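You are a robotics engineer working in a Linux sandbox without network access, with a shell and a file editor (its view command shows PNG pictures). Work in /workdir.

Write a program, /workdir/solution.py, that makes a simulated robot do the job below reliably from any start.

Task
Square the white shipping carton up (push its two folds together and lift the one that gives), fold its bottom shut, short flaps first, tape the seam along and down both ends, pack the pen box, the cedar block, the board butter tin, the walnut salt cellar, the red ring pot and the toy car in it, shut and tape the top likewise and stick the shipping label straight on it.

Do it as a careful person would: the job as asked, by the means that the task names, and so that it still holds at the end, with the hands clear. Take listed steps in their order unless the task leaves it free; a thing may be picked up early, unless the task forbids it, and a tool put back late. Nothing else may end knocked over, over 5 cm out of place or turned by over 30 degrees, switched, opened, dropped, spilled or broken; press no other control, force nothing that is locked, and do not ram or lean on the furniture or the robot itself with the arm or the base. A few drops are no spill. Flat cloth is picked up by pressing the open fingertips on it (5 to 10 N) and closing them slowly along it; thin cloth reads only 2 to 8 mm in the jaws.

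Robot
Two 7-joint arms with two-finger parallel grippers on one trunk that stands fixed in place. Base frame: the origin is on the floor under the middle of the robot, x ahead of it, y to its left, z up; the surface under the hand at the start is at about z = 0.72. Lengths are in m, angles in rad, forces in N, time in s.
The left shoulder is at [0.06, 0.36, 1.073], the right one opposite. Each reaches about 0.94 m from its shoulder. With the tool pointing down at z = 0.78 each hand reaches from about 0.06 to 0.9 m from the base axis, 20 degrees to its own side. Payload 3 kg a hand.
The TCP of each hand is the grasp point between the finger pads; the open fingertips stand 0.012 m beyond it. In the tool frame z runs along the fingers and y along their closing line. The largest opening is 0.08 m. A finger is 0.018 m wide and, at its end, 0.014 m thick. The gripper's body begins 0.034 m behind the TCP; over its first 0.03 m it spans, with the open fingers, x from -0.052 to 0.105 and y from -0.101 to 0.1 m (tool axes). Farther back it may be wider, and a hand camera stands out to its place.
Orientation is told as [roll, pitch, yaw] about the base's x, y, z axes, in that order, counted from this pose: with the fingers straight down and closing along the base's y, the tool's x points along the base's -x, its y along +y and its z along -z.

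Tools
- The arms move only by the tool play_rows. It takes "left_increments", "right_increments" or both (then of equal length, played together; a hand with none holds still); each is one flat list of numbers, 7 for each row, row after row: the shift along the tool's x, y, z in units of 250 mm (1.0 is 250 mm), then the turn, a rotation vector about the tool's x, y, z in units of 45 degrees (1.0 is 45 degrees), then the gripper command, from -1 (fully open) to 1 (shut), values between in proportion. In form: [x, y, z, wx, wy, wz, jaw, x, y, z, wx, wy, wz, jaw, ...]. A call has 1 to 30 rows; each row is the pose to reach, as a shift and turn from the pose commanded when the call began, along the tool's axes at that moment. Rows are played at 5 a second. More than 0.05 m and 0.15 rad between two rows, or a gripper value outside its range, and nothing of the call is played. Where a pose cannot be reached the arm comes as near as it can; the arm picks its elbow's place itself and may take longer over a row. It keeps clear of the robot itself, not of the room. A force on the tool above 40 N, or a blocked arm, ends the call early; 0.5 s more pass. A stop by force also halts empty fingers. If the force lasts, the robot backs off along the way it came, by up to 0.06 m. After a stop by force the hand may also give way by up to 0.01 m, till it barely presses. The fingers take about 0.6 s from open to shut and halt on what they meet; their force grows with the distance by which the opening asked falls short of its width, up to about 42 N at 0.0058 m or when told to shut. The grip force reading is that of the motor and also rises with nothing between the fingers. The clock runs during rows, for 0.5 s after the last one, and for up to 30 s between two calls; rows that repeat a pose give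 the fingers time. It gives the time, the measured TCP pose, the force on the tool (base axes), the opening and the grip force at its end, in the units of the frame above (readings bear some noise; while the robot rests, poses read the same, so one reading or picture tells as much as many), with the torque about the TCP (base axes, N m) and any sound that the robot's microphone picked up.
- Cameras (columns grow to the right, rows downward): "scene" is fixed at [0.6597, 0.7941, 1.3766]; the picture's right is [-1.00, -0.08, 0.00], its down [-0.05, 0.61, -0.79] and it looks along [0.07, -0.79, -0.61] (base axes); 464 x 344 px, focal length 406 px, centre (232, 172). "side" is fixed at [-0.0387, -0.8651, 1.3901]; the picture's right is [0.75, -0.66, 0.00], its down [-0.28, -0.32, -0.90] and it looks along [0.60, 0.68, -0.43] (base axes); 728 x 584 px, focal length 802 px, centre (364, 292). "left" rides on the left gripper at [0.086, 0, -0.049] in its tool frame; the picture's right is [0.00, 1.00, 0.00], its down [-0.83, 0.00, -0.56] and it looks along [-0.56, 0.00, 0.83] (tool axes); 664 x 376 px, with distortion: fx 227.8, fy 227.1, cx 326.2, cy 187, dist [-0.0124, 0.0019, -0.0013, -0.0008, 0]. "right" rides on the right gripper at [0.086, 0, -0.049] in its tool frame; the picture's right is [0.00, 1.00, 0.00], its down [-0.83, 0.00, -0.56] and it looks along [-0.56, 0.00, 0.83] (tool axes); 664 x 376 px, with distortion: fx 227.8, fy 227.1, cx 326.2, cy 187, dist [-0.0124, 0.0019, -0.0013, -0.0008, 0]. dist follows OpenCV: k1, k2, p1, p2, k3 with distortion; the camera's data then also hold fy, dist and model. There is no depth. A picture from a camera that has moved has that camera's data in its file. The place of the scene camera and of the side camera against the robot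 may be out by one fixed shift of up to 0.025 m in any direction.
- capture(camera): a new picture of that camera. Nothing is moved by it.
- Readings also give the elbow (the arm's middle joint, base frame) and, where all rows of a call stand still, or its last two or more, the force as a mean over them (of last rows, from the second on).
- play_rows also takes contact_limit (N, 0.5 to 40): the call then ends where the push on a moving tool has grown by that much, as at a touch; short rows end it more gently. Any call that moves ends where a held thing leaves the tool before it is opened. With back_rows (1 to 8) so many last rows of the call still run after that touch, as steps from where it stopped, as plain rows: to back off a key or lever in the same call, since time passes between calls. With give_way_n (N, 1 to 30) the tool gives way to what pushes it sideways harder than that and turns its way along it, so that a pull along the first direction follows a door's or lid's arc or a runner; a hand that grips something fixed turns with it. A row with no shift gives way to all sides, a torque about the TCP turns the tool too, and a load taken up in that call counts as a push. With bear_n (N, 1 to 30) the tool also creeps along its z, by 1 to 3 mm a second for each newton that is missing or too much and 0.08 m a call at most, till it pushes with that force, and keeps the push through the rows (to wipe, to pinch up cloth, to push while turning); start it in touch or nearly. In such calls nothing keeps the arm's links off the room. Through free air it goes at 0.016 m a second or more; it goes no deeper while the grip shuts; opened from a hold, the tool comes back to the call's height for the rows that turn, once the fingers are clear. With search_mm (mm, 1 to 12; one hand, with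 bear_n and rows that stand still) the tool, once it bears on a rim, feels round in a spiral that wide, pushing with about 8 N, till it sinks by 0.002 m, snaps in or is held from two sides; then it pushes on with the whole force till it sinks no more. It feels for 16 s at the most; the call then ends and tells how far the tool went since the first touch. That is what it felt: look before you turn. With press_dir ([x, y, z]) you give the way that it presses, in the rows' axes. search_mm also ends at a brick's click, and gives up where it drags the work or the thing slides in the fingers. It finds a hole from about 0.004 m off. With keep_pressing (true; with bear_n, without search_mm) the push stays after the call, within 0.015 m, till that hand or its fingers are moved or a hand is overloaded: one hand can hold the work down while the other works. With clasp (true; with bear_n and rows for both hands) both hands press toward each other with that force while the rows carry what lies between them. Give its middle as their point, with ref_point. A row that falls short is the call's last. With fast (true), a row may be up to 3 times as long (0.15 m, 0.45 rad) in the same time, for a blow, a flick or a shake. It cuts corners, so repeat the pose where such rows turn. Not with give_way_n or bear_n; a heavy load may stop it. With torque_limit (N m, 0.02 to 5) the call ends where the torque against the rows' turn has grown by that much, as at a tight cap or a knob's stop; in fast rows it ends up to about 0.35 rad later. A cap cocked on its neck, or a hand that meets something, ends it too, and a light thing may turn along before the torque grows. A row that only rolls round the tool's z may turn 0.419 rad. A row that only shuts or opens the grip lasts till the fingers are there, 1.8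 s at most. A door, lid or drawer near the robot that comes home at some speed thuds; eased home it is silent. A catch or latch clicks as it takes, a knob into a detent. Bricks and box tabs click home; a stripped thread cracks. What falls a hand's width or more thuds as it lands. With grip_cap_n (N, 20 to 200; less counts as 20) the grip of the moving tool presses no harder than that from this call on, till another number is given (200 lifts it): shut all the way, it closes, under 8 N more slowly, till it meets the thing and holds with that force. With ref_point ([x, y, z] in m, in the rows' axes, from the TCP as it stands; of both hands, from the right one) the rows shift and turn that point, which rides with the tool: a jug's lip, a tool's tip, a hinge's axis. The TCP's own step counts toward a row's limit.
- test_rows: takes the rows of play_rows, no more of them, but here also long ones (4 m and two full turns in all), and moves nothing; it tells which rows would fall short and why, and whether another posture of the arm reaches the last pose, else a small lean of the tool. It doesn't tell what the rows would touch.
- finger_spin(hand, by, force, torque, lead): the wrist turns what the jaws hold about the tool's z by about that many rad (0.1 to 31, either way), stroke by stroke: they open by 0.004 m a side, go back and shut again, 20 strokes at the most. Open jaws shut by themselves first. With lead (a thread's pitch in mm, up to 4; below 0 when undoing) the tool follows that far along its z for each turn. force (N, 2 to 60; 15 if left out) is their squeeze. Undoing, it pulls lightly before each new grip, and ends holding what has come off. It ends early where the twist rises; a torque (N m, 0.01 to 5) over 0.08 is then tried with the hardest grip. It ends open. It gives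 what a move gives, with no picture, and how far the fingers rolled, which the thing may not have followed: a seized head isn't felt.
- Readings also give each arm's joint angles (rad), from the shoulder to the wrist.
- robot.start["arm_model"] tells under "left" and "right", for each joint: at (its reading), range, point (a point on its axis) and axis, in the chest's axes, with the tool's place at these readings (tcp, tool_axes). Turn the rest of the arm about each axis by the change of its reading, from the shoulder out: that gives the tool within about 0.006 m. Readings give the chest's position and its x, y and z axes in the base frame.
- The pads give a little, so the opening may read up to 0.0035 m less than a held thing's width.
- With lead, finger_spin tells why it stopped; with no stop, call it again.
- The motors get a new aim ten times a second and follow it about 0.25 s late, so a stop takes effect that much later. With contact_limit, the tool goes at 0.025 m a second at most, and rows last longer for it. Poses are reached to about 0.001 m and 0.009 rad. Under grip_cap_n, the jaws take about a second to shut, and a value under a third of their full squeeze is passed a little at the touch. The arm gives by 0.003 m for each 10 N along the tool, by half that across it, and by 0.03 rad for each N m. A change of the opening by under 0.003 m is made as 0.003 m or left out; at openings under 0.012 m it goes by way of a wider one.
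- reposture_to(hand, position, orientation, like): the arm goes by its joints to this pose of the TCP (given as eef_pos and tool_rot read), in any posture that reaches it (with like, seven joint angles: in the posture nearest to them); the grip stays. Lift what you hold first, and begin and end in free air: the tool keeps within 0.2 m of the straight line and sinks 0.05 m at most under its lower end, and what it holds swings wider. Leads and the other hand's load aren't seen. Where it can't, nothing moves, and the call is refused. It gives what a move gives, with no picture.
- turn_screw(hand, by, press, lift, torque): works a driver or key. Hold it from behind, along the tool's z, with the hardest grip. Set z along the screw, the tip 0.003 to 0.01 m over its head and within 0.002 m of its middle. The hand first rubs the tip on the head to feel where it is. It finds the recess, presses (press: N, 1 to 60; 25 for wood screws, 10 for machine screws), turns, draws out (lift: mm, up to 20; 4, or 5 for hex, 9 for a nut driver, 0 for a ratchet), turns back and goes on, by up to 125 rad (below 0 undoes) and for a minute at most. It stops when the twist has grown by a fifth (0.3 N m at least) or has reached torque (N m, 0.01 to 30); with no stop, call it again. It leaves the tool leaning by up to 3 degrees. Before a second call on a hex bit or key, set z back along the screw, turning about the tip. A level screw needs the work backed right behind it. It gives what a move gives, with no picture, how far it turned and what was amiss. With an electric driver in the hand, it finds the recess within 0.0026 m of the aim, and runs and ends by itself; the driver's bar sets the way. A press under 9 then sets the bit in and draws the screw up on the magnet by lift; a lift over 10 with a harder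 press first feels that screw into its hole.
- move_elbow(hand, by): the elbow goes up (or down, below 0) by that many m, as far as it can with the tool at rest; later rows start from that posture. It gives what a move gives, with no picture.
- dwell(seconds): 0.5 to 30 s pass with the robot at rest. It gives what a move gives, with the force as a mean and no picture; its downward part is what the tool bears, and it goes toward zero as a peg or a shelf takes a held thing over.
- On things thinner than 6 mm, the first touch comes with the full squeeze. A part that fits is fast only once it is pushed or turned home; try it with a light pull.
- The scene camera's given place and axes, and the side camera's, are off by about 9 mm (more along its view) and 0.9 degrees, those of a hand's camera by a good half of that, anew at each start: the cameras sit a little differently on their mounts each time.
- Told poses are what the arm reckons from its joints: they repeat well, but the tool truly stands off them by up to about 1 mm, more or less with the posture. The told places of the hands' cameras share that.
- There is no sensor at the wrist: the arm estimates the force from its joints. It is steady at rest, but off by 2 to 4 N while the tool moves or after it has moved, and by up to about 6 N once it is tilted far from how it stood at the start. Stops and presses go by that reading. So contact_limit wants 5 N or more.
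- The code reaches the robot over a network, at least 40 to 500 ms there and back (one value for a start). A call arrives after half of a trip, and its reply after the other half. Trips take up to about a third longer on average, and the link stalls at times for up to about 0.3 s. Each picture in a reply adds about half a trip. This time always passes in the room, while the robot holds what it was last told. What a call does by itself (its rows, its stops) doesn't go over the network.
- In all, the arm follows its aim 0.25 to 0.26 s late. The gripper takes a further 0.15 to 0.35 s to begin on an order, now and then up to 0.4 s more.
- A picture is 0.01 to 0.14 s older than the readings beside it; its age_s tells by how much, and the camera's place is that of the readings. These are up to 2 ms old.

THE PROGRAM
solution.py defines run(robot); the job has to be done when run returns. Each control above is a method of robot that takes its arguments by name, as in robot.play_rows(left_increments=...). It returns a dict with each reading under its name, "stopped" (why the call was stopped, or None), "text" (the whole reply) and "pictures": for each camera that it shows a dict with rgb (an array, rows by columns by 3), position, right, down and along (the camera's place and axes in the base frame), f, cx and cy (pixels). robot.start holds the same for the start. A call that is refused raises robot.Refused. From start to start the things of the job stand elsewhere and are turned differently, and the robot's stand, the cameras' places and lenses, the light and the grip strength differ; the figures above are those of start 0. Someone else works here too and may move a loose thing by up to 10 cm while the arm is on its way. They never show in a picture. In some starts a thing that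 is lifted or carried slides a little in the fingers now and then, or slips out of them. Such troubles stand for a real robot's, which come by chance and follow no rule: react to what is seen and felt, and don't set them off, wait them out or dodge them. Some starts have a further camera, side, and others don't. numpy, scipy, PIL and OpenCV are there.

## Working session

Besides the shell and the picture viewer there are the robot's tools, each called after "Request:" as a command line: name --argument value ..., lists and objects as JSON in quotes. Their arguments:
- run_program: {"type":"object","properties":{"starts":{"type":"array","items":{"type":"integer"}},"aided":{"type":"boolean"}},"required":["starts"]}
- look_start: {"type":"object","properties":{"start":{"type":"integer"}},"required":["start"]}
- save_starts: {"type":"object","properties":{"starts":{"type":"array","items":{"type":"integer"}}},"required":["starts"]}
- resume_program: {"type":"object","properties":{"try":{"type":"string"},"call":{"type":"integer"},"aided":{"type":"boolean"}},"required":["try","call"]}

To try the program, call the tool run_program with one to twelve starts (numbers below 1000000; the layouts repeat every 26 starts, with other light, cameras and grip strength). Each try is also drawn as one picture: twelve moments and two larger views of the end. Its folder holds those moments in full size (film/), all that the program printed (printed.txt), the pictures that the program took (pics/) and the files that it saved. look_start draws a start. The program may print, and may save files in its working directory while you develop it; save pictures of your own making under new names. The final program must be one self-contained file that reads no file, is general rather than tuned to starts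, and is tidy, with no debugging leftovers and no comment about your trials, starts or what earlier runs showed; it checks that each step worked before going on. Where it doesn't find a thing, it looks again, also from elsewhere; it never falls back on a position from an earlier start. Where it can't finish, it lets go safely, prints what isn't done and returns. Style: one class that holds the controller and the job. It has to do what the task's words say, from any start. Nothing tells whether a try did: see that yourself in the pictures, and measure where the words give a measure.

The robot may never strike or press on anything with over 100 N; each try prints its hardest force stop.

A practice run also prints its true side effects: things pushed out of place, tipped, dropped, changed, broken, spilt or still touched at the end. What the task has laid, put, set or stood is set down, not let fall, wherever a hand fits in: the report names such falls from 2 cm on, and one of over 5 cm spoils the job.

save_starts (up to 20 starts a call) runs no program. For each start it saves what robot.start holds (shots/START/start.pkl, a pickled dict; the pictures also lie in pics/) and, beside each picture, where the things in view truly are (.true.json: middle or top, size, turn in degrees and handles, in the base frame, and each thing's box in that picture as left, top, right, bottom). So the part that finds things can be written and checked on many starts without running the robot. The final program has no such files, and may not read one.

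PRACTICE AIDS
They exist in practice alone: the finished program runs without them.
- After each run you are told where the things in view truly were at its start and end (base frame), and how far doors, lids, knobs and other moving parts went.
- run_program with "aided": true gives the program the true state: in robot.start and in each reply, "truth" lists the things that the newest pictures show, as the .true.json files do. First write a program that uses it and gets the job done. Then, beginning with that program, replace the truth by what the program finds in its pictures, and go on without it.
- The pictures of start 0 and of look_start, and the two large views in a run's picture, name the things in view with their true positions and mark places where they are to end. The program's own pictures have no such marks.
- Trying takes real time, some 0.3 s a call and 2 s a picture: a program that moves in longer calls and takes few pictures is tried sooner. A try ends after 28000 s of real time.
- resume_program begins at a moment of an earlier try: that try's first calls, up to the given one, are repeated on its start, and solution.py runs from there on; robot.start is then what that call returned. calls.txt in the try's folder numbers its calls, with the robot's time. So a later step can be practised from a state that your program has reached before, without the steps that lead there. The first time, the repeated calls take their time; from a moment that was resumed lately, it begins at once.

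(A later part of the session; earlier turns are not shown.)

```bash
cd /workdir; cat src/p1_motion.py src/p0_head.py
```

```text
class CartonPacker:
    """The controller of both arms and the packing job."""

    def __init__(self, robot):
        self.robot = robot
        self.readings = dict(robot.start)
        self.aimed = {hand: self.pose(hand) for hand in HANDS}
        self.opening = dict.fromkeys(HANDS, 0.08)
        self.sounds = ""
        self.correction = {}  # of each hand camera's mount
        self.white = {}  # the carton's colour in each camera
        self.views = None  # the pictures of the carton, as long as nothing has been done to it since
        self.tube = None  # the lowest wall of the lying carton
        self.shear = 0  # the angle between its walls
        self.box = None  # the standing carton
        self.deck = BOTTOM_UP
        self.flaps = dict.fromkeys(FLAPS, 0)  # how far the upper flaps lean in
        self.strips = 0  # of tape on the upper seam
        self.roller = None  # the tape gun's, in the right tool's frame
        self.gun_rest = None  # the grasp at which the gun was picked up
        self.board = None  # the order board
        self.board_rest = None  # where it lay before a good was dragged against it
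        self.tips = dict.fromkeys(SOLIDS, 0)  # as the things were last seen
        self.packed = set()
        self.wiped = False  # the label
        self.unload = None  # puts back what a hand holds
        self.tries = 0  # that the present step has had
        self.troubled = False  # the hands were broken off in their work

    # ------------------------------------------------------------------ motion

    def call(self, control, **arguments):
        try:
            reply = getattr(self.robot, control)(**arguments)
        except self.robot.Refused as refusal:
            raise Trouble(f"{control} was refused: {refusal}") from refusal
        self.readings.update(reply)
        self.sounds += "".join(line for line in reply["text"].splitlines() if line.startswith("heard"))
        return reply

    def pose(self, hand):
        R = Rotation.from_euler("xyz", self.readings[hand + "_tool_rot"]).as_matrix() @ DOWN
        return frame(self.readings[hand + "_eef_pos"], R)

    def force(self, hand):
        return np.array(self.readings[hand + "_wrist_force"])

    def gap(self, hand):
        return self.readings[hand + "_finger_gap"]

    def give(self, hand, point=(0, 0, 0)):
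        """How far a point that rides with the tool is pushed from where it was told to go."""
        return apply(self.pose(hand), point) - apply(self.aimed[hand], point)

    def play(self, rows, **options):
        """Play rows of (pose, opening) for each hand. Returns why they ended early, or None."""
        count = len(next(iter(rows.values())))
        for first in range(0, count, 30):
            arguments = {}
            for hand, path in rows.items():
                start, numbers = np.linalg.inv(self.aimed[hand]), []
                for T, opening in path[first:first + 30]:
                    step = start @ T
                    numbers += [*(step[:3, 3] / 0.25), *(Rotation.from_matrix(step[:3, :3]).as_rotvec() * 4 / math.pi),
                                np.clip(1 - opening / 0.04, -1, 1)]
                    self.aimed[hand], self.opening[hand] = T, opening
                arguments[hand + "_increments"] = [float(n) for n in numbers]
            stop = self.call("play_rows", **arguments, **options)["stopped"]
            for hand in rows:
                distance, angle = apart(self.aimed[hand], self.pose(hand))
                if distance > 0.006 + 0.0007 * np.linalg.norm(self.force(hand)) or angle > 9:
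                    stop = stop or f"the {hand} hand fell short by {distance:.3f} m and {angle:.0f} degrees"
            if stop:
                self.aimed = {hand: self.pose(hand) for hand in HANDS}
                return stop
        return None

    def attempt(self, left=None, right=None, pace=0.045, twist=8.0, **options):
        """Take the hands in step through waypoints: each a pose, or a pose with the opening to have there."""
        ways = {hand: way if isinstance(way, list) else [way]
                for hand, way in zip(HANDS, (left, right)) if way is not None}
        rows = {hand: [(self.aimed[hand], self.opening[hand])] for hand in ways}
        for leg in range(max(map(len, ways.values()))):
            goals, count = {}, 1
            for hand, way in ways.items():
                goal = way[min(leg, len(way) - 1)]
                goals[hand] = goal if isinstance(goal, tuple) else (goal, rows[hand][-1][1])
                distance, angle = apart(rows[hand][-1][0], goals[hand][0])
                count = max(count, math.ceil(distance / pace), math.ceil(angle / twist))
            for hand, (T, opening) in goals.items():
                T0, opening0 = rows[hand][-1]
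                rows[hand] += [(blend(T0, T, t), opening0 + t * (opening - opening0))
                               for t in np.arange(1, count + 1) / count]
        return self.play({hand: path[1:] for hand, path in rows.items()}, **options)

    def move(self, left=None, right=None, **options):
        stop = self.attempt(left, right, **options)
        if stop:
            raise Trouble(stop)

    def travel(self, left=None, right=None, **options):
        """A move that begins in free air, where the hands stand just as they were told."""
        for hand, way in zip(HANDS, (left, right)):
            distance, angle = apart(self.aimed[hand], self.pose(hand))
            if way is not None and (distance > 0.0025 or angle > 2.5):
                self.aimed[hand] = self.pose(hand)
        self.move(left, right, **options)

    def grip(self, hand, opening, **options):
        """Ask for an opening and wait till the jaws have it or stand still. Returns their gap."""
        for _ in range(4):
            before = self.gap(hand)
            self.play({hand: [(self.aimed[hand], opening)] * 2}, **options)
            if min(abs(self.gap(hand) - opening), abs(self.gap(hand) - before)) < 0.0025:
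                break
        return self.gap(hand)

    def reposture(self, hand, T, posture):
        angles = Rotation.from_matrix(T[:3, :3] @ DOWN).as_euler("xyz")
        stop = self.call("reposture_to", hand=hand, position=T[:3, 3].tolist(), orientation=angles.tolist(),
                         like=POSTURES[posture][hand])["stopped"]
        self.aimed[hand] = self.pose(hand) if stop else T
        if stop:
            raise Trouble(stop)

    def lifted(self, hand, height=1.05):
        return raised(self.aimed[hand], max(0.0, height - self.aimed[hand][2, 3]))

    def rise(self, *hands, height=1.05):
        self.travel(**{hand: self.lifted(hand, height) for hand in hands})

    def park(self, *hands):
        """Straight up, then out of the other hand's way with open jaws."""
        self.travel(**{hand: [self.lifted(hand), (PARKED[hand], 0.08)] for hand in hands})

    def reset(self, *hands):
        """Park the hands with their arms in the usual posture."""
        for hand in hands:
            stop = self.attempt(**{hand: self.lifted(hand)})
            if self.aimed[hand][2, 3] < 0.98:
                raise Trouble(stop)
            try:
                self.reposture(hand, PARKED[hand], "ready")
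            except Trouble:
                self.attempt(**{hand: blend(self.aimed[hand], PARKED[hand], 0.25)})
                self.reposture(hand, PARKED[hand], "ready")

    def put_down(self, hand, rest, clearance=0.22):
        """Set what the hand holds down at this grasp, unless it is gone. Returns whether it was still there."""
        held = self.grip(hand, 0) > 0.008
        if held:
            over = raised(rest, clearance)
            self.move(**{hand: [self.lifted(hand, over[2, 3]), over, raised(rest, 0.02)]}, pace=0.03)
            self.attempt(**{hand: rest}, pace=0.004, contact_limit=10)
            self.grip(hand, self.gap(hand) + 0.024)
        self.unload = None
        self.attempt(**{hand: self.lifted(hand, rest[2, 3] + 0.05)}, pace=0.012)
        return held

    def let_go(self):
        """Put back what the hands hold, back them off along their fingers and park them."""
        if self.unload:
            self.unload()
        self.attempt(**{hand: [(self.aimed[hand], min(0.08, self.gap(hand) + 0.01))] * 4
                        + [self.aimed[hand] @ frame(-0.03 * Z)] for hand in HANDS}, pace=0.01)
        self.reset(*HANDS)

"""Erect a flat shipping carton, tape its bottom, pack six goods, tape its top and label it.

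Poses are 4 x 4 matrices in the base frame; lengths are in metres and angles in degrees.
A box frame lies on the table under the box's middle, with x along the seam.
"""
import itertools
import math
from collections import namedtuple
from contextlib import suppress
from functools import partial
from types import SimpleNamespace

import cv2
import numpy as np
from scipy.optimize import least_squares
from scipy.spatial.transform import Rotation

X, Y, Z = np.eye(3)
DOWN = np.diag([-1.0, 1.0, -1.0])
HANDS = ("left", "right")
SIDE = {"left": 1, "right": -1}
TABLE = 0.72
FINGERTIP = 0.012  # beyond the TCP
TRIES = 5  # for each step of the job

# The carton: hinge lines from its middle, flap length and board thickness.
HALF_LENGTH, HALF_WIDTH = 0.122, 0.087
LONG_HINGE, SHORT_HINGE, FLAP, BOARD = 0.051, 0.047, 0.086, 0.0035
FLAPS = [(0, -1), (1, 0), (0, 1), (-1, 0)]  # each is named by the way from the box's middle to its wall
BOTTOM_UP, UPRIGHT = 0.187, 2 * LONG_HINGE + BOARD / 2  # the deck: how high its upper hinges stand

# Where the box stands while it is shut and taped (x, y, heading): the gun's whole path is in reach there.
WORKPLACE = (0.67, -0.078, -11)
LABEL_PLACE = (0.67, 0.0, 4)  # there the box leaves room for the hand at the label feeder
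LABEL_LINE = 0.042  # of the label, beside the seam

FLOOR = 0.0075  # of the upright box, above the table
BOARD_SIZE, BOARD_TOP = (0.19, 0.31), 0.015  # of the order board

# The goods in packing order. Length, width, width where the jaws hold it, height and height of the grasp; the row
# across the box and the offset from the jaws toward that row's wall; then places along the seam: where the jaws set it
# down and where they get behind it, each with the hand's lean, and where it is pushed to.
Good = namedtuple("Good", "length width waist height grasp row offset down behind goal")
GOODS = {
    "pen box": Good(0.15, 0.04, 0.039, 0.024, 0.024, 1, -0.026, (-0.024, -9), (0.018, 0), -0.088),
    "cedar block": Good(0.07, 0.042, 0.042, 0.022, 0.02, 1, 0.008, (0.019, 1), (-0.026, -12), 0.094),
    "board butter tin": Good(0.054, 0.054, 0.053, 0.026, 0.025, 1, 0.004, (0.019, 1), (-0.03, -16), 0.048),
    "walnut salt cellar": Good(0.055, 0.055, 0.054, 0.035, 0.03, -1, 0.004, (0.019, 2), (-0.03, -16), 0.088),
    "red ring pot": Good(0.042, 0.042, 0.041, 0.032, 0.022, -1, 0.004, (0.012, -2), None, 0.012),
    "toy car": Good(0.084, 0.041, 0.026, 0.032, 0.02, 1, 0.002, (-0.026, -12), None, -0.026),
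}
SHOULDER = np.array([0.06, 0.36, 1.073])  # the left one
REACH = 0.84  # level from it, for taking a good
DRAWN_TO = 0.812  # the distance to which a good beyond that is dragged
SPARE_PLACES = [(0.70, 0.39), (0.795, 0.39), (0.605, 0.39)]  # on the table beside the order board

# Arm postures from which the two-handed moves stay clear of the joint limits.
POSTURES = {
    "ready": {"left": [0.2, 0.1, 0.1, 2.0, 0.0, 1.0, 0.3], "right": [0.2, 0.1, 0.1, 2.0, 0.0, 1.0, 0.3]},
    "hold flap": {"left": [0.66, 1.0, 0.32, 1.81, -2.25, 1.33, -0.44]},
    "clasp": {"left": [-0.1, 0.9, 0.5, 1.67, 1.2, 0.8, 0.2], "right": [-0.1, 0.8, 0.1, 1.7, 1.3, 1.2, 0.1]},
    "turn over": {"left": [0.1, 1.0, 0.2, 1.1, 1.0, 1.4, -2.1], "right": [-0.4, 0.4, 0.4, 2.2, 1.5, 0.9, -2.5]},
    "label": {"right": [-0.88, 0.89, 1.0, 1.85, -2.53, 0.47, 0.33]},
}

# Where the left hand looks at the flat carton from: target x and y, azimuth, slant, distance. The right mirrors it.
CALIBRATION_VIEWS = [(0.74, 0.16, 180, 32, 0.33), (0.74, 0.06, 135, 50, 0.37), (0.70, 0.06, 90, 42, 0.35),
                     (0.68, 0.16, 135, 15, 0.34)]
CARTON_VIEWS = [(122, 48, 0.38), (100, 42, 0.36), (135, 52, 0.43)]  # for later looks: azimuth, slant, distance

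# Colours as ranges of logarithms against the carton's white: lightness, red over green, green over blue.
TONES = {
    "red": [(-1.9, -0.15), (0.6, 1.7), (-0.1, 0.4)], "tape": [(-1.55, -0.05), (0.23, 0.6), (0.25, 0.9)],
    "green": [(-1.9, -0.45), (-0.7, -0.03), (0.0, 0.45)], "blue": [(-1.6, 0.1), (-0.7, -0.04), (-0.9, -0.16)],
    "yellow": [(-1.2, 0.4), (-0.02, 0.38), (0.5, 2.0)], "cedar": [(-1.65, 0.0), (0.32, 0.72), (0.03, 0.42)],
    "walnut": [(-1.8, -0.8), (0.15, 0.45), (0.05, 0.4)], "maple": [(-0.8, 0.6), (0.03, 0.25), (0.17, 0.39)],
    "paper": [(-0.5, 0.5), (-0.11, 0.11), (-0.13, 0.13)], "black": [(-1.9, -0.65), (-0.17, 0.07), (-0.22, 0.06)],
    "board": [(-1.2, 0.3), (0.07, 0.24), (0.19, 0.45)], "grey": [(-1.4, 0.4), (-0.08, 0.07), (-0.12, 0.12)],
}

# The solids by which a thing is known: colour (None if it only hides others), length, width (0 if round), middle,
# bottom and top.
SOLIDS = {
    "pen box": [("green", 0.148, 0.037, 0, 0, 0, 0.025)],
    "cedar block": [("cedar", 0.023, 0.041, 0.0235, 0, 0, 0.022), ("cedar", 0.023, 0.041, -0.0235, 0, 0, 0.022),
                    (None, 0.024, 0.041, 0, 0, 0, 0.022)],
    "board butter tin": [("grey", 0.052, 0, 0, 0, 0, 0), (None, 0.054, 0, 0, 0, 0, 0.026),
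                         ("yellow", 0.047, 0, 0, 0, 0.026, 0.026)],
    "walnut salt cellar": [("walnut", 0.051, 0, 0, 0, 0, 0.024), ("maple", 0.0545, 0, 0, 0, 0.024, 0.033)],
    "red ring pot": [("red", 0.04, 0, 0, 0, 0.004, 0.028)],
    "toy car": [("blue", 0.082, 0.025, 0, 0, 0.014, 0.018), ("blue", 0.041, 0.025, -0.0085, 0, 0.018, 0.032)],
    "order board": [("board", *BOARD_SIZE, 0, 0, BOARD_TOP, BOARD_TOP)],
    "tape gun": [(None, 0.125, 0.05, 0.06, 0.005, 0, 0.003), ("red", 0.129, 0.018, -0.0545, 0, 0.015, 0.042),
                 ("red", 0.0735, 0, 0.071, 0.0265, 0.011, 0.011), ("tape", 0.108, 0, 0.072, 0.0265, 0.012, 0.054),
                 ("red", 0.0735, 0, 0.071, 0.0265, 0.053, 0.053)],
    "shipping label": [("black", 0.12, 0.118, 0, 0.026, 0, 0.074), ("paper", 0.076, 0.115, 0, 0, 0.0755, 0.0755)],
}
# By how much a thing can have tipped over about its length in a fall, if it then looks different.
TIPS = {"pen box": [90], "cedar block": [90], "board butter tin": [180], "walnut salt cellar": [90, 180],
        "red ring pot": [90], "toy car": [90, 180], "tape gun": [90, 180]}
Sighting = namedtuple("Sighting", "score pose tip")
# A step of the job: its words, its action, the test of whether it is done, and whether later steps need it.
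Step = namedtuple("Step", "words action done needed", defaults=[True])


class Trouble(Exception):
    """A step did not work."""


def unit(v):
    v = np.asarray(v, float)
    return v / np.linalg.norm(v)


def sin(deg):
    return np.sin(np.radians(deg))


def cos(deg):
    return np.cos(np.radians(deg))


def turn(axis, deg):
    return Rotation.from_rotvec(unit(axis) * math.radians(deg)).as_matrix()


def frame(p=(0, 0, 0), R=np.eye(3)):
    T = np.eye(4)
    T[:3, :3], T[:3, 3] = R, p
    return T


def on_table(x, y, yaw):
    return frame([x, y, TABLE], turn(Z, yaw))


def heading(T):
    return math.degrees(math.atan2(T[1, 0], T[0, 0]))


def wrap(deg, period=360):
    return (deg + period / 2) % period - period / 2


def shifted(T, d):
    return frame(T[:3, 3] + d, T[:3, :3])


def raised(T, h):
    return shifted(T, h * Z)


def apply(T, points):
    return np.asarray(points, float) @ T[:3, :3].T + T[:3, 3]


def aim(z, x):
    """The tool axes with the fingers along z and the camera toward x."""
    z = unit(z)
    y = unit(np.cross(z, x))
    return np.column_stack([np.cross(y, z), y, z])


def blend(A, B, t):
    w = Rotation.from_matrix(A[:3, :3].T @ B[:3, :3]).as_rotvec()
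    return frame(A[:3, 3] + t * (B[:3, 3] - A[:3, 3]), A[:3, :3] @ Rotation.from_rotvec(w * t).as_matrix())


def from_shoulder(T):
    return math.dist(T[:2, 3], SHOULDER[:2])


def outward(T):
    return unit((T[:3, 3] - SHOULDER) * [1, 1, 0])


def within(T, reach):
    """The pose, drawn toward the left shoulder if it lies farther from it than that."""
    return shifted(T, min(0.0, reach - from_shoulder(T)) * outward(T))


def apart(A, B):
    """Distance and angle between two poses."""
    angle = Rotation.from_matrix(A[:3, :3].T @ B[:3, :3]).magnitude()
    return np.linalg.norm(A[:3, 3] - B[:3, 3]), math.degrees(angle)


HAND_CAMERA = frame([0.086, 0, -0.049], np.column_stack([Y, -unit([0.83, 0, 0.56]), unit([-0.56, 0, 0.83])]))
# Tipped over, the tape gun rests on the end of its handle and on its roller, its hub or its roll.
GUN_SAG = {90: frame([0.003, 0, -0.004], turn(Y, -7)), 180: frame(-0.003 * Z, turn(Y, -4)),
           270: frame([-0.003, 0, 0.029], turn(Y, -16))}
PARKED = {"left": frame([0.52, 0.28, 1.06], DOWN), "right": frame([0.52, -0.40, 1.06], DOWN)}
```

```bash
cd /workdir; cat src/p2z_fit.py src/p2_vision.py
```

```text
    # ------------------------------------------------------------------ fitting outlines to pictures
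    # An outline is a function of parameters (x, y, heading, ...) and of the camera's place. It gives points on a
    # thing's edges, the edges' directions, the directions into their faces and which points are in sight.

    @staticmethod
    def project(view, points):
        local = (points - view.pose[:3, 3]) @ view.pose[:3, :3]
        return (local / np.maximum(local[..., 2:], 1e-3)) @ view.K.T[:, :2]

    @staticmethod
    def sample(image, pixels):
        """The image at these pixels, zero outside it."""
        flat = pixels.reshape(-1, 2).astype(np.float32)
        flat = np.pad(flat, ((0, 4096 - len(flat) % 4096), (0, 0))).reshape(-1, 4096, 2)
        values = cv2.remap(image, flat[..., 0], flat[..., 1], cv2.INTER_LINEAR)
        return values.reshape(-1, *image.shape[2:])[:pixels.size // 2].reshape(pixels.shape[:-1] + image.shape[2:])

    @staticmethod
    def slopes(view, blur):
        """Gradients of brightness and of two colour contrasts, across and down the picture."""
        if blur not in view.slopes:
            tones = cv2.GaussianBlur(view.tones @ np.float32([[1, 0, 0], [0, 1.5, 1.5], [0, 1.5, 0]]), (0, 0), blur)
            view.slopes[blur] = [cv2.Sobel(tones, -1, dx, 1 - dx) * view.clear[..., None] * (0.3 + 0.25 * blur) / 2
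                                 for dx in (1, 0)]
        return view.slopes[blur]

    def normals(self, view, points, along, inward):
        """Pixels of edge points, and the edges' outward normals in the picture."""
        pixels = self.project(view, points)
        normal = (self.project(view, points + 0.001 * along) - pixels)[..., ::-1] * [1, -1]
        normal /= np.linalg.norm(normal, axis=-1, keepdims=True) + 1e-9
        inside = np.sum((self.project(view, points + 0.001 * inward) - pixels) * normal, -1, keepdims=True)
        return pixels, np.where(inside > 0, -normal, normal)

    def contrast(self, view, blur, pixels, normal):
        """How plain an edge with that normal is at these pixels; one that is brighter inside counts more."""
        gx, gy = (self.sample(slope, pixels) for slope in self.slopes(view, blur))
        across = gx * normal[..., :1] + gy * normal[..., 1:]
        along = gx * normal[..., 1:] - gy * normal[..., :1]
        across[..., 0] *= np.where(across[..., 0] > 0, 0.6, 1)
        return np.maximum(np.linalg.norm(across, axis=-1) - np.linalg.norm(along, axis=-1), 0)

    def in_sight(self, view, outline, p):
        points, along, inward, visible = outline(p, view.pose[:3, 3])
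        index = np.flatnonzero(visible & (self.sample(view.clear, self.project(view, points)) > 0.99))
        return index, points[index], along[index], inward[index]

    def search(self, views, outline, p, shift, swing, step=0.004):
        """The best of all shifts and turns of an outline on the table, as parameters."""
        moves = np.array(list(itertools.product(np.arange(-shift, shift + step / 2, step), repeat=2)))
        turns = np.arange(-swing, swing + 1, 2.0)
        scores, middle = np.zeros((len(turns), len(moves))), np.r_[p[:2], 0]
        for view in views:
            edges = self.in_sight(view, outline, p)[1:]
            points, along, inward = (part[::1 + len(part) // 130] for part in edges)
            for k, angle in enumerate(turns):
                R = turn(Z, angle)
                turned = (points - middle) @ R.T + middle
                normal = self.normals(view, turned, along @ R.T, inward @ R.T)[1]
                pixels = self.project(view, turned + np.pad(moves, ((0, 0), (0, 1)))[:, None]).astype(np.float32)
                scores[k] += np.tanh(self.contrast(view, 1.8, pixels, normal.astype(np.float32)) / 0.12).sum(1)
        k, m = np.unravel_index(scores.argmax(), scores.shape)
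        return np.r_[p[:2] + moves[m], p[2] + turns[k], p[3:]]

    def scan(self, views, outline, p, index, values):
        """The parameters with the best of these values in one place."""
        def score(value):
            total = 0
            for view in views:
                edges = self.in_sight(view, outline, np.r_[p[:index], value, p[index + 1:]])[1:]
                total += np.sum(np.tanh(self.contrast(view, 1.2, *self.normals(view, *edges)) / 0.12) - 0.35)
            return total

        return np.r_[p[:index], max(values, key=score), p[index + 1:]]

    def snap(self, view, outline, p, reach):
        """For each edge point in sight: the nearest plain edge in the picture, its normal and a weight."""
        index, *edges = self.in_sight(view, outline, p)
        pixels, normal = self.normals(view, *edges)
        steps = np.arange(-reach, reach + 0.1, 0.25)
        probes = (pixels[:, None, None] + steps[:, None, None] * normal[:, None, None]
                  + np.array([-2.0, 0, 2])[:, None] * (normal[:, None, None, ::-1] * [1, -1]))
        strength = self.contrast(view, 0.8, probes, normal[:, None, None]).mean(2)
        best = (strength * (1 - 0.5 * (steps / reach) ** 2)).argmax(1)
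        weight = np.tanh(strength[np.arange(len(best)), best] / 0.1) * (np.abs(steps[best]) < reach - 0.2)
        return index, pixels + steps[best, None] * normal, normal, weight

    def misses(self, view, outline, p, snapped):
        index, targets, normal, weight = snapped
        return weight * np.sum((self.project(view, outline(p, view.pose[:3, 3])[0][index]) - targets) * normal, 1)

    def refine(self, views, outline, p, slack, reaches=(4, 3, 2, 2)):
        """Pull an outline onto the pictures' edges. Returns its parameters and the share of it that was seen."""
        for reach in reaches:
            snapped, start = [self.snap(view, outline, p, reach) for view in views], p
            p = least_squares(lambda q: np.concatenate([self.misses(view, outline, q, edges) for view, edges
                                                        in zip(views, snapped)] + [(q - start) / slack]),
                              p, loss="soft_l1", f_scale=0.4, x_scale=slack, max_nfev=8).x
        return p, np.mean([self.share_seen(view, outline, p, edges) for view, edges in zip(views, snapped)])

    def share_seen(self, view, outline, p, snapped):
        weight = snapped[3]
        return np.sum((weight > 0.4) & (np.abs(self.misses(view, outline, p, snapped)) < weight)) / max(len(weight), 20)

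    # ------------------------------------------------------------------ seeing the carton

    @staticmethod
    def carton_outline(T, shear, upper, lower, eye):
        """The edges of the carton's twelve panels; the flap angles follow the order of FLAPS."""
        side = 0.085 * np.array([cos(shear), sin(shear), 0])
        corners = [-0.12 * X - side, 0.12 * X - side, 0.12 * X + side, -0.12 * X + side]
        panels, drawn = [], []
        for k in range(4):
            span, hinge = corners[(k + 1) % 4] - corners[k], (SHORT_HINGE if k % 2 else LONG_HINGE) * Z
            way = unit(span)
            out = np.array([way[1], -way[0], 0])
            start = corners[k] + out * BOARD / 2
            panels.append([start - hinge, span, 2 * hinge])
            is_open = abs(shear - 90) < 70
            drawn.append([lower > 25, upper[k] > 25, is_open or k % 2 == 0, is_open or k % 2 == 1])
            for up, angle in ((1, upper[k]), (-1, lower)):
                panels.append([start + up * hinge + 0.003 * way, span - 0.006 * way,
                               FLAP * (up * Z * cos(angle) - out * sin(angle))])
                drawn.append([False, True, True, True])
        origin, a, b = (np.array(panels) @ T[:3, :3].T).transpose(1, 0, 2)
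        origin = origin + T[:3, 3]
        normal = np.cross(a, b)
        normal /= np.linalg.norm(normal, axis=1, keepdims=True)
        height = np.sum((eye - origin) * normal, 1)
        face = origin + normal * np.sign(height)[:, None] * BOARD / 2
        long, short = np.linspace(0.06, 0.94, 12), np.linspace(0.12, 0.88, 6)
        s = np.r_[long, long, 0 * short, 0 * short + 1]
        t = np.r_[0 * long, 0 * long + 1, short, short]
        edge = np.repeat(range(4), [12, 12, 6, 6])
        points = (face[:, None] + s[:, None] * a[:, None] + t[:, None] * b[:, None]).reshape(-1, 3)
        along = np.stack([a, a, b, b], 1)[:, edge].reshape(-1, 3)
        inward = np.stack([b, -b, a, -a], 1)[:, edge].reshape(-1, 3)
        rays = points - eye
        with np.errstate(divide="ignore", invalid="ignore"):
            depth = -height / (rays @ normal.T)
            hits = eye + depth[..., None] * rays[:, None] - origin
        hidden = (depth > 0) & (depth < 0.999) & (np.repeat(range(12), len(s))[:, None] != np.arange(12))
        for axis in (a, b):
            hidden &= np.abs(np.sum(hits * axis, 2) / np.sum(axis * axis, 1) - 0.5) < 0.53
        facing = np.abs(height) > 0.12 * np.linalg.norm(eye - origin, axis=1)
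        visible = (np.array(drawn)[:, edge] & facing[:, None]).ravel() & ~hidden.any(1)
        return points, along, inward, visible

    def lying_outline(self, p, eye):
        """The carton on its lowest wall: that wall's middle and heading, and how far the tube is open."""
        middle = [0, -0.085 * cos(p[3]), BOARD + 0.085 * sin(p[3])]
        T = on_table(*p[:3]) @ frame(middle, np.column_stack([-Y, Z, -X]))
        return self.carton_outline(T, p[3], [0] * 4, 0, eye)

    def standing_outline(self, p, eye):
        """The standing box: its middle and heading, its corner angle and its four upper flaps."""
        T = raised(on_table(*p[:3]), self.deck - LONG_HINGE)
        return self.carton_outline(T, p[3], p[4:], 0 if self.deck == BOTTOM_UP else 90, eye)

    def taped_outline(self, p, eye):
        """The shut box, whose seam the tape hides: its middle and heading."""
        points, along, inward, visible = self.standing_outline(np.r_[p, [90] * 5], eye)
        return points, along, inward, visible & (np.abs(apply(np.linalg.inv(on_table(*p)), points)[:, 1]) > 0.025)

    def fit_carton(self, views, outline, p, angles, slack):
        """Fit the carton near where it is expected, else anywhere around; angles lists the values to try."""
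        for shift, swing, step in ((0.024, 6, 0.004), (0.12, 46, 0.006)):
            q = self.search(views, outline, p, shift, swing, step)
            for _ in range(2):
                q = self.refine(views, outline, q, np.r_[slack[:3], np.full(len(p) - 3, 0.5)], (5, 4))[0]
                for index, values in angles.items():
                    q = self.scan(views, outline, q, index, values)
            q, share = self.refine(views, outline, q, slack)
            if share > 0.5:
                return q
        raise Trouble("the carton cannot be seen")

    def see_tube(self, views):
        p = np.r_[self.tube[:2, 3], heading(self.tube), self.shear]
        p = self.fit_carton(views, self.lying_outline, p, {3: np.arange(0, 110, 2)}, np.array([0.01, 0.01, 3, 5]))
        self.tube, self.shear = on_table(*p[:3]), p[3]

    def see_box(self, views):
        p = np.r_[self.box[:2, 3], heading(self.box), 90, [self.flaps[flap] for flap in FLAPS]]
        slack = np.array([0.01, 0.01, 3] + [5] * 5)
        if self.strips:
            p = self.fit_carton(views, self.taped_outline, p[:3], {}, slack[:3])
        else:
            angles = {3: np.arange(80, 101, 2), **{index: np.arange(-12, 100, 3) for index in (4, 6, 5, 7)}}
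            p = self.fit_carton(views, self.standing_outline, p, angles, slack)
            self.flaps = dict(zip(FLAPS, p[4:]))
        self.box = on_table(*p[:3])

    def find_carton(self):
        """Look at the carton with both hands' cameras, if need be from other places. Returns the views."""
        if self.tube is None:
            return self.calibrate()
        if self.box is None:
            see, target = self.see_tube, apply(self.tube, [0, -0.085 * cos(self.shear), 0.14 * sin(self.shear)])
        else:
            see, target = self.see_box, apply(self.box, (self.deck - 0.01) * Z)
        for azimuth, slant, distance in CARTON_VIEWS:
            self.rise(*HANDS)
            self.travel(**{hand: (self.viewpoint(target, side * azimuth, slant, distance), 0.08)
                           for hand, side in SIDE.items()})
            views = self.look(*HANDS)
            with suppress(Trouble):
                see(views)
                return views
        raise Trouble("the carton cannot be found")

    def calibrate(self):
        """Look at the flat carton from several sides and fit its place and the cameras' mounts to all views."""
        self.correction, views = {hand: np.eye(4) for hand in HANDS}, []
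        self.rise(*HANDS, height=1.0)
        for x, y, azimuth, slant, distance in CALIBRATION_VIEWS:
            self.travel(**{hand: self.viewpoint([x, side * y - 0.11, TABLE], side * azimuth, slant,
                                                distance + 0.015 * self.tries) for hand, side in SIDE.items()})
            views += self.look(*HANDS)
        self.fit_mounts(views)
        return views

    def fit_mounts(self, views):
        def mount(q):
            for hand, offset in zip(HANDS, q[4:].reshape(2, 6)):
                self.correction[hand] = frame(offset[:3], Rotation.from_rotvec(offset[3:]).as_matrix())
            for view in views:
                view.pose = view.told @ self.correction[view.hand]

        def misses(q):
            mount(q)
            return np.concatenate([self.misses(view, outline, q[:4], edges) for view, edges in zip(views, snapped)]
                                  + [50 * q[4:]])

        outline = self.lying_outline
        p = self.search(views[2:4], outline, np.array([0.72, -0.04, 0, 2]), 0.12 + 0.02 * self.tries,
                        24 + 6 * self.tries, 0.006)
        snapped = []
        for view in views:
            rough = self.search([view], outline, p, 0.015, 2, 0.003)
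            snapped.append(self.snap(view, outline, self.refine([view], outline, rough, [0.01, 0.01, 3, 0.1])[0], 4))
        q = np.r_[p, np.zeros(12)]
        for reach in (4, 3, 2, 2):
            q = least_squares(misses, q, loss="cauchy", f_scale=0.5, x_scale=[0.01, 0.01, 1, 1] + [0.01] * 12,
                              max_nfev=8).x
            mount(q)
            snapped = [self.snap(view, outline, q[:4], reach) for view in views]
        if min(self.share_seen(view, outline, q[:4], edges) for view, edges in zip(views, snapped)) < 0.65:
            raise Trouble("the flat carton cannot be seen")
        self.tube, self.shear = on_table(*q[:3]), q[3]
        grid = itertools.product(np.linspace(-0.12, 0.12, 9), np.linspace(-0.27, 0.1, 13), [0.008])
        card = apply(self.tube, list(grid))
        for hand in HANDS:
            self.white[hand] = np.median(np.concatenate([
                self.sample(view.tones, pixels)[self.sample(view.clear, pixels) > 0.99]
                for view in views if view.hand == hand for pixels in [self.project(view, card)]]), 0)

    # ------------------------------------------------------------------ seeing things by their colours

    @staticmethod
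    def likeness(tones, colour):
        low, high = np.transpose(TONES[colour])
        inside = np.minimum(tones - low, high - tones) / [0.3, 0.07, 0.09]
        return np.prod(np.clip(0.5 + inside, 0, 1), -1).astype(np.float32)

    @staticmethod
    def edge_directions(image, step, faint):
        """Cosine and sine of twice the edges' angles, fading where the change over a millimetre is faint."""
        smooth = cv2.GaussianBlur(np.float32(image), (0, 0), 0.0012 / step)
        gx, gy = (np.atleast_3d(cv2.Sobel(smooth, -1, dx, 1 - dx)) / (8000 * step) for dx in (1, 0))
        xx, yy, xy = (gx * gx).sum(2), (gy * gy).sum(2), (gx * gy).sum(2)
        return np.dstack([xx - yy, 2 * xy]) / (xx + yy + faint ** 2)[..., None]

    @staticmethod
    def hulls(name, tip):
        """The colour and the corners of each solid of a thing that lies tipped over by that angle."""
        hulls = []
        for colour, length, width, u, v, low, high in SOLIDS[name]:
            rim = ([(a * length / 2, b * width / 2) for a in (1, -1) for b in (1, -1)] if width
                   else [(cos(a) * length / 2, sin(a) * length / 2) for a in range(0, 360, 15)])
            hulls.append((colour, np.array([[u + a, v + b, z] for a, b in rim for z in (low, high)])))
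        top = max(corners[:, 2].max() for _, corners in hulls)
        middle = GOODS[name].width / 2 if tip == 90 and name in GOODS else top / 2
        lying = frame(middle * Z, turn(X, tip)) @ frame(-top / 2 * Z)
        if tip and name == "tape gun":
            lying = GUN_SAG[tip] @ lying
        return [(colour, apply(lying, corners)) for colour, corners in hulls]

    @staticmethod
    def paint(view, hulls, T, level, step, size):
        """The colour and mask of each solid of a thing at T, as the camera sees it cast on a level plane; the
        highest comes last, and of equal ones the nearest."""
        eye, canvas = view.pose[:3, 3], np.zeros((2 * size + 1,) * 2, np.uint8)
        solids = sorted(((colour, apply(T, corners) - eye) for colour, corners in hulls),
                        key=lambda solid: -np.linalg.norm(solid[1].mean(0) * [1, 1, 10]))
        for k, (_, rays) in enumerate(solids):
            cast = (eye + rays * (level - eye[2]) / rays[:, 2:] - T[:3, 3])[:, 1::-1] / step + size
            cv2.fillConvexPoly(canvas, cv2.convexHull(np.round(cast * 16).astype(np.int32)), k + 1, cv2.LINE_8, 4)
        return [(colour, (canvas == k + 1).astype(np.float32)) for k, (colour, _) in enumerate(solids)]

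    def match(self, view, name, tip, T, reach, turns, step):
        """The shift and turn of a thing from T at which its colours fit the picture best."""
        hulls, is_round = self.hulls(name, tip), not any(solid[2] for solid in SOLIDS[name])
        level = T[2, 3] + np.mean([corners[:, 2].mean() for _, corners in hulls])
        size = int((max(np.hypot(*corners.T[:2]).max() + np.ptp(corners[:, 2]) for _, corners in hulls) + 0.02) / step)
        steps = int(reach / step)
        grid = np.mgrid[-size - steps:size + steps + 1, -size - steps:size + steps + 1].transpose(1, 2, 0) * step
        pixels = self.project(view, np.dstack([T[:2, 3] + grid, np.full(grid.shape[:2], level)]))
        tones, clear = self.sample(view.tones, pixels) - self.white[view.hand], self.sample(view.clear, pixels)
        likeness = {colour: clear * self.likeness(tones, colour) for colour, _ in hulls if colour}
        edges = self.edge_directions(tones * [1, 2, 2], step, 0.015) * clear[..., None]
        best = Sighting(-1, T, tip)
        for angle in [0] if is_round and tip != 90 else turns:
            turned = frame(T[:3, 3], turn(Z, angle) @ T[:3, :3])
            masks, fits = self.paint(view, hulls, turned, level, step, size), []
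            for colour in likeness:
                mask = sum(mask for shown, mask in masks if shown == colour)
                core, halo = (cv2.GaussianBlur(mask, (0, 0), blur / step) for blur in (0.0015, 0.006))
                kernel = core - 0.7 * halo
                if mask.sum() * step ** 2 > 0.00005:
                    fits.append(cv2.matchTemplate(likeness[colour], kernel / np.sum(kernel * mask), cv2.TM_CCORR))
            score = np.mean(fits, 0) * (0.9 if tip else 1)
            if is_round:  # it has to show its rim as well, or on its side its outline
                rim = self.edge_directions(sum(mask for _, mask in masks[0 if tip == 90 else -1:]), step, 1)
                score *= np.maximum(cv2.matchTemplate(edges, rim / np.linalg.norm(rim, axis=2).sum(), cv2.TM_CCORR), 0)
            i, j = np.unravel_index(score.argmax(), score.shape)
            if score[i, j] > best.score:
                best = Sighting(score[i, j], shifted(turned, step * np.array([i - steps, j - steps, 0])), tip)
        return best

    def coverage(self, view, colour, points):
        """The share of these points that has that colour, over the last axis of points."""
        pixels = self.project(view, points)
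        likeness = self.likeness(self.sample(view.tones, pixels) - self.white[view.hand], colour)
        return np.mean(likeness * self.sample(view.clear, pixels), -1)

    def spot(self, view, name, near, reach):
        """The best sighting of a thing within reach of a pose. After a mishap it may have tipped over."""
        sightings, mishap = [], self.tries if name in GOODS else self.gun_rest is not None
        turns = range(-80, 90, 10) if name == "shipping label" else range(0, 360, 10)  # a feeder faces the robot
        start = frame([*near[:2, 3], TABLE + BOARD_TOP * (name in GOODS)], near[:3, :3])
        for tip in [0] + (TIPS.get(name, []) if mishap else []):
            match = partial(self.match, view, name, tip)
            T = match(start, reach, turns, 0.003).pose
            if name in GOODS and any(2 * np.abs(apply(np.linalg.inv(self.board), T[:3, 3])[:2]) > BOARD_SIZE):
                T = raised(T, -BOARD_TOP)
            T = match(T, 0.02, np.arange(-8, 9, 4), 0.0015).pose
            sightings.append(match(T, 0.004, np.arange(-3, 3.1, 0.75), 0.0007))
        return max(sightings, key=lambda sighting: sighting.score)

    def sight(self, hand, names, lookouts):
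        """The poses of things, of which the first has to be found. Looks from one lookout after the other till all
        are plainly seen; each lookout is a tool pose with the middle of what it covers."""
        best = dict.fromkeys(names, Sighting(0.4, None, 0))
        for lookout, area in lookouts:
            wanted = [name for name in names if best[name].score < 0.55]
            if wanted:
                self.travel(**{hand: [self.lifted(hand, 0.97), (lookout, 0.08)]})
                view = self.look(hand)[0]
                best.update({name: max(best[name], self.spot(view, name, area, 0.24), key=lambda found: found.score)
                             for name in wanted})
        if best[names[0]].pose is None:
            raise Trouble(f"the {names[0]} cannot be found")
        self.tips.update({name: found.tip for name, found in best.items()})
        return {name: found.pose for name, found in best.items() if found.pose is not None}

    def home_in(self, hand, name, T, hover):
        """Look at a thing from its hover pose till two looks agree."""
        for _ in range(3):
            self.travel(**{hand: [raised(hover(T), max(0.0, self.aimed[hand][2, 3] - hover(T)[2, 3])), hover(T)]})
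            before = T
            score, T, self.tips[name] = self.spot(self.look(hand)[0], name, before, 0.06)
            if score < 0.35:
                break
            if np.linalg.norm(T[:2, 3] - before[:2, 3]) < 0.012:
                return T
        raise Trouble(f"the {name} is not where it was seen")

    # ------------------------------------------------------------------ cameras

    def make_view(self, hand, picture):
        """An undistorted picture with its camera's pose, as told and as corrected."""
        K = np.array([[picture["f"], 0, picture["cx"]], [0, picture.get("fy", picture["f"]), picture["cy"]], [0, 0, 1]])
        rgb = np.ascontiguousarray(picture["rgb"], np.uint8)
        maps = cv2.initUndistortRectifyMap(K, np.array(picture.get("dist", [0] * 5), float), None, K,
                                           rgb.shape[1::-1], cv2.CV_32FC1)
        axes = np.column_stack([picture["right"], picture["down"], picture["along"]])
        told = frame(picture["position"], Rotation.from_matrix(axes).as_matrix())
        rgb = cv2.remap(rgb, *maps, cv2.INTER_CUBIC, borderMode=cv2.BORDER_REPLICATE)
        r, g, b = np.log(rgb.astype(np.float32) + 12).transpose(2, 0, 1)
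        return SimpleNamespace(rgb=rgb, tones=np.dstack([(r + g + b) / 3, r - g, g - b]), slopes={}, K=K, hand=hand,
                               told=told, pose=told @ self.correction[hand], clear=self.clear_part(K, rgb.shape[:2]))

    @staticmethod
    def clear_part(K, shape):
        """1 where neither the open fingers nor the border spoil a hand camera's picture."""
        clear = np.pad(np.ones((shape[0] - 8, shape[1] - 8), np.float32), 4)
        for side in (1, -1):
            corners = [[x, side * y, z] for z, wide, thick in ((0.016, 0.014, 0.059), (-0.03, 0.02, 0.072))
                       for x in (-wide, wide) for y in (0.035, thick)]
            local = apply(np.linalg.inv(HAND_CAMERA), corners)
            cv2.fillConvexPoly(clear, cv2.convexHull(((local / local[:, 2:]) @ K.T)[:, :2].astype(np.int32)), 0)
        return clear

    def capture(self, hand):
        return self.make_view(hand, self.call("capture", camera=hand)["pictures"][hand])

    def look(self, *hands):
        """Let the hands come to rest and take a picture with each."""
        self.play({hand: [(self.aimed[hand], self.opening[hand])] for hand in hands})
        return [self.capture(hand) for hand in hands]

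    @staticmethod
    def viewpoint(target, azimuth, slant, distance):
        """The tool pose whose camera looks at the target from that azimuth and slant from the vertical."""
        out = turn(Z, azimuth) @ X
        along, right = -(out * sin(slant) + Z * cos(slant)), np.cross(out, Z)
        camera = frame(np.asarray(target) - distance * along, np.column_stack([right, np.cross(along, right), along]))
        return camera @ np.linalg.inv(HAND_CAMERA)
```

```bash
cd /workdir; cat src/p7_job.py src/p9_run.py; cat exp/stress.txt; cat exp/tries1.txt; cat build.py
```

```text
    # ------------------------------------------------------------------ the label

    @staticmethod
    def at_label(edge, back, up, pitch):
        """The right hand behind a label's edge, with one finger above the other."""
        return edge @ frame([-back, 0, up], aim([cos(pitch), 0, -sin(pitch)], -Y))

    def take_label(self):
        """Pinch the label's overhanging edge and draw it off its feeder."""
        self.travel(left=PARKED["left"])
        area = on_table(0.93, -0.3, -90)
        lookouts = [(self.viewpoint(area[:3, 3] + 0.07 * Z, azimuth, 50, 0.3), area) for azimuth in (180, -140)]
        feeder, = self.sight("right", ["shipping label"], lookouts).values()
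        feeder = self.home_in("right", "shipping label", feeder,
                              lambda T: self.viewpoint(T[:3, 3] + 0.075 * Z, heading(T) - 90, 50, 0.21))
        edge = feeder @ frame([0, -0.05, 0.08], turn(Z, 90))
        self.reposture("right", self.at_label(edge, 0.08, 0.14, 30), "label")
        self.travel(right=(self.at_label(edge, 0.035, 0, 30), 0.034))
        self.grip("right", 0.034)
        self.move(right=self.at_label(edge, 0, 0, 30), contact_limit=8)
        self.move(right=(self.at_label(edge, -0.001, 0.006, 30), 0.012))
        self.move(right=[(self.at_label(edge, -0.002, 0.009, 30), 0)] * 3, grip_cap_n=20)
        self.grip("right", 0)
        self.move(right=self.at_label(edge, 0.012, 0.022, 30), pace=0.005)
        self.move(right=[self.at_label(edge, 0.054, 0.053, 30), self.at_label(edge, 0.12, 0.16, 40)], pace=0.012)

    def at_wiper(self, along, across, height, swing=-10, lean=26):
        """The shut left fingertips, leaning so that they slide on the box's top."""
        R = turn(Z, swing) @ turn(X, -lean) @ aim(-Z, Y)
        return self.on_deck([along, LABEL_LINE + across, height + 0.0045] - FINGERTIP * R[:, 2], R)

    def lay_label(self):
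        """Lay the label along the left flap; the left hand pins it while the right slips out."""
        edge, pin = self.on_deck([-0.045, LABEL_LINE, 0.002]), partial(self.at_wiper, swing=-32, lean=33)
        self.travel([(pin(0.06, 0.14, 0.15), 0), pin(0.06, 0.1, 0.06)], self.at_label(edge, 0, 0.14, 40), pace=0.025)
        self.move(right=[self.at_label(edge, -0.008, 0.075, 40), self.at_label(edge, 0, 0.037, 46)], pace=0.005)
        self.move(left=[pin(0.045, 0.02, 0.025), pin(0.042, 0, 0.01)], pace=0.015)
        self.move(left=pin(0.042, 0, -0.002), pace=0.003)
        self.grip("right", 0.016)
        self.move(right=self.at_label(edge, 0.035, 0.04, 48), pace=0.003)
        self.travel(right=self.at_label(edge, 0.1, 0.16, 45))
        self.reset("right")

    def wipe_label(self):
        """The right hand holds the box while the left wipes the label down in three lines."""
        hold = self.on_deck([0, -0.068, 0.0105], turn(X, 40) @ aim(-Z, -Y))
        self.travel(right=[(shifted(hold, 0.08 * Z - 0.08 * self.box[:3, 1]), 0.06), raised(hold, 0.02)])
        self.move(right=hold, pace=0.005)
        for along, across in ((0.042, 0), (0.052, -0.026), (0.052, 0.026)):
            self.move(left=[(raised(self.aimed["left"], 0.014), 0), self.at_wiper(along, across, 0.01)], pace=0.02)
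            self.move(left=self.at_wiper(along, across, -0.002), pace=0.004)
            self.move(left=self.at_wiper(-0.052, across, -0.002), pace=0.008)
        self.wiped = True
        self.move(raised(self.aimed["left"], 0.04), raised(hold, 0.04))
        self.reset(*HANDS)

    def label(self):
        self.take_label()
        self.lay_label()
        self.wipe_label()

    def label_outline(self, p, eye):
        T, t = raised(on_table(*p), self.deck + 0.002), np.linspace(-0.9, 0.9, 14)[:, None]
        inward = np.repeat([X, -X, Y, -Y], len(t), 0)
        along = np.cross(Z, inward)
        points = (np.tile(t, (4, 1)) * along - inward) * [0.057, 0.038, 0]
        return apply(T, points), along @ T[:3, :3].T, inward @ T[:3, :3].T, np.ones(len(points), bool)

    def is_labelled(self):
        """Whether the pictures show the label straight on the box's top, where it covers the tape's edge."""
        p = np.r_[self.on_deck([-0.007, LABEL_LINE, 0])[:2, 3], heading(self.box)]
        p = self.search(self.views, self.label_outline, p, 0.03, 10, 0.003)
        p, share = self.refine(self.views, self.label_outline, p, np.array([0.01, 0.01, 3]))
        return share > 0.6 and abs(p[2] - heading(self.box)) < 6

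    # ------------------------------------------------------------------ the job

    def steps(self):
        """The job in its order."""
        def folding(words, action, flap, angle):
            return Step(words, action, lambda: self.flaps[flap] > angle)

        def placing(words, place):
            return Step(words, partial(self.place_box, place), partial(self.stands_at, place))

        def packing(name):
            return Step(f"pack the {name}", partial(self.pack, name), lambda: name in self.packed)

        def shutting(face):
            return [folding(f"fold the {face}'s first short flap", partial(self.fold_short_flap, 1), (1, 0), 57),
                    folding(f"fold the {face}'s other short flap", partial(self.fold_short_flap, -1), (-1, 0), 57),
                    placing(f"set the box right for taping the {face}", WORKPLACE),
                    folding(f"fold the {face}'s first long flap", self.fold_right_flap, (0, -1), 30),
                    folding(f"fold the {face}'s other long flap", self.fold_left_flap, (0, 1), 30),
                    Step(f"tape the {face}", self.tape, self.is_taped),
                    Step(f"put the tape gun back after the {face}", self.restore_gun, lambda: self.gun_rest is None,
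                         needed=False)]

        return [Step("push the carton's folds together", self.push_folds, lambda: self.shear > 7),
                Step("square the carton up", self.break_creases, lambda: self.shear > 60),
                Step("stand it on end", self.stand_up, lambda: self.box is not None),
                *shutting("bottom"),
                Step("turn the box over", self.turn_over, lambda: self.deck == UPRIGHT),
                *map(packing, GOODS),
                Step("put the order board back", self.restore_board, lambda: self.board_rest is None, needed=False),
                *shutting("top"),
                placing("set the box right for the label", LABEL_PLACE),
                Step("stick the label on", self.label, self.is_labelled),
                Step("wipe the label down", self.wipe_label, lambda: self.wiped)]

    def achieve(self, step):
        """Look, act and look again until a step is seen to be done. Returns whether it is."""
        for self.tries in range(TRIES + 1):
            try:
                if self.troubled:
                    self.let_go()
                self.views, self.troubled = self.views or self.find_carton(), False
                if step.done():
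                    return True
                if self.tries < TRIES:
                    self.views = None
                    step.action()
            except (Trouble, ValueError, cv2.error) as trouble:
                print(f"While trying to {step.words}: {trouble}")
                self.views, self.troubled = None, True
        return False

    def run(self):
        undone = []
        for step in self.steps():
            if any(earlier.needed for earlier in undone) or not self.achieve(step):
                undone.append(step)
        try:
            self.let_go() if undone else self.park(*HANDS)
        except Trouble as trouble:
            print(f"The hands could not be brought clear: {trouble}")
        print("Not done: " + "; ".join(step.words for step in undone) + "." if undone else "The job is done.")


def run(robot):
    CartonPacker(robot).run()
rng = np.random.default_rng(int(np.asarray(job.robot.start["pictures"]["left"]["rgb"], np.int64).sum()))
def play(self, rows, _play=Dev.play, dropped=set(), rng=rng, **o):
    w = self.where()
    if (self.step.startswith("pack") and "left" in rows and w and w[-1].startswith("set_down") and len(rows["left"]) > 12
            and self.step not in dropped and self.gap("left") > 0.012):
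        dropped.add(self.step)
        if rng.random() < 0.7:
            path = rows["left"]
            k = int(rng.integers(3, len(path) - 2 if rng.random() < 0.4 else max(5, len(path) * 0.55)))
            tilt = rng.uniform(-6, 6)
            new = [(T @ frame(R=turn(Y, tilt * np.clip(i - k + 4, 0, 4))), g if i < k - 1 else 0.08) for i, (T, g) in enumerate(path[:k + 2])]
            new = [new[0]] + [x for a, b in zip(new, new[1:]) for x in (((blend(a[0], b[0], 0.5), a[1]), b) if apart(a[0], b[0])[1] > 8.3 else (b,))]
            _play(self, {"left": new + [new[-1]] * 2}, **o)
            log("DROP", self.step, k, len(path), round(tilt * 4), path[k][0][:3, 3].round(3))
            self.aimed = {h: self.pose(h) for h in HANDS}
            return "test drop"
    return _play(self, rows, **o)
Dev.play = play
def steps(self, _steps=Dev.steps):
    return [s._replace(needed=False) if s.words.startswith("pack") else s for s in _steps(self)]
Dev.steps = steps
def pack(self, name, _pack=CartonPacker.pack):
    self.tries = max(self.tries, 1)
    return _pack(self, name)
Dev.pack = pack
#!/usr/bin/env python3
"""build.py [--final] [-r RUN[:START] FIRST] [-l LAST] [-c CODE | -x FILE] [-k HOOKFILE]   (steps by number)"""
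import sys, glob, base64, pickle
a = sys.argv[1:]
src = "".join(open(f).read() for f in sorted(glob.glob("/workdir/src/p[0-8]*.py")))
if "--final" in a:
    src += open("/workdir/src/p9_run.py").read()
else:
    state = first = last = None
    if "-r" in a:
        run, first = a[a.index("-r") + 1:a.index("-r") + 3]; first = int(first)
        d = glob.glob(f"/workdir/runs/{int(run.split(':')[0]):03d}_start" + (run.split(':')[1] if ':' in run else '*'))[0]
        raw = open(f"{d}/state_{a[a.index('-s') + 1] if '-s' in a else first}.pkl", "rb").read(); state = base64.b64encode(raw).decode()
        print("resume", d.split("/")[-1], "call", pickle.loads(raw)["calls"])
    if "-l" in a: last = int(a[a.index("-l") + 1])
    hook = open(a[a.index("-k") + 1]).read() if "-k" in a else ""
    src += open("/workdir/src/aid.py").read() + f"\nSTATE, FIRST, LAST, HOOK = {state!r}, {first!r}, {last!r}, {hook!r}\n"
    code = a[a.index('-c') + 1] if '-c' in a else open(a[a.index('-x') + 1]).read() if '-x' in a else ''
    src += f"CODE, ONLY = {code!r}, {'-x' in a}\n"
compile(src, "solution.py", "exec")
open("/workdir/solution.py", "w").write(src)
```

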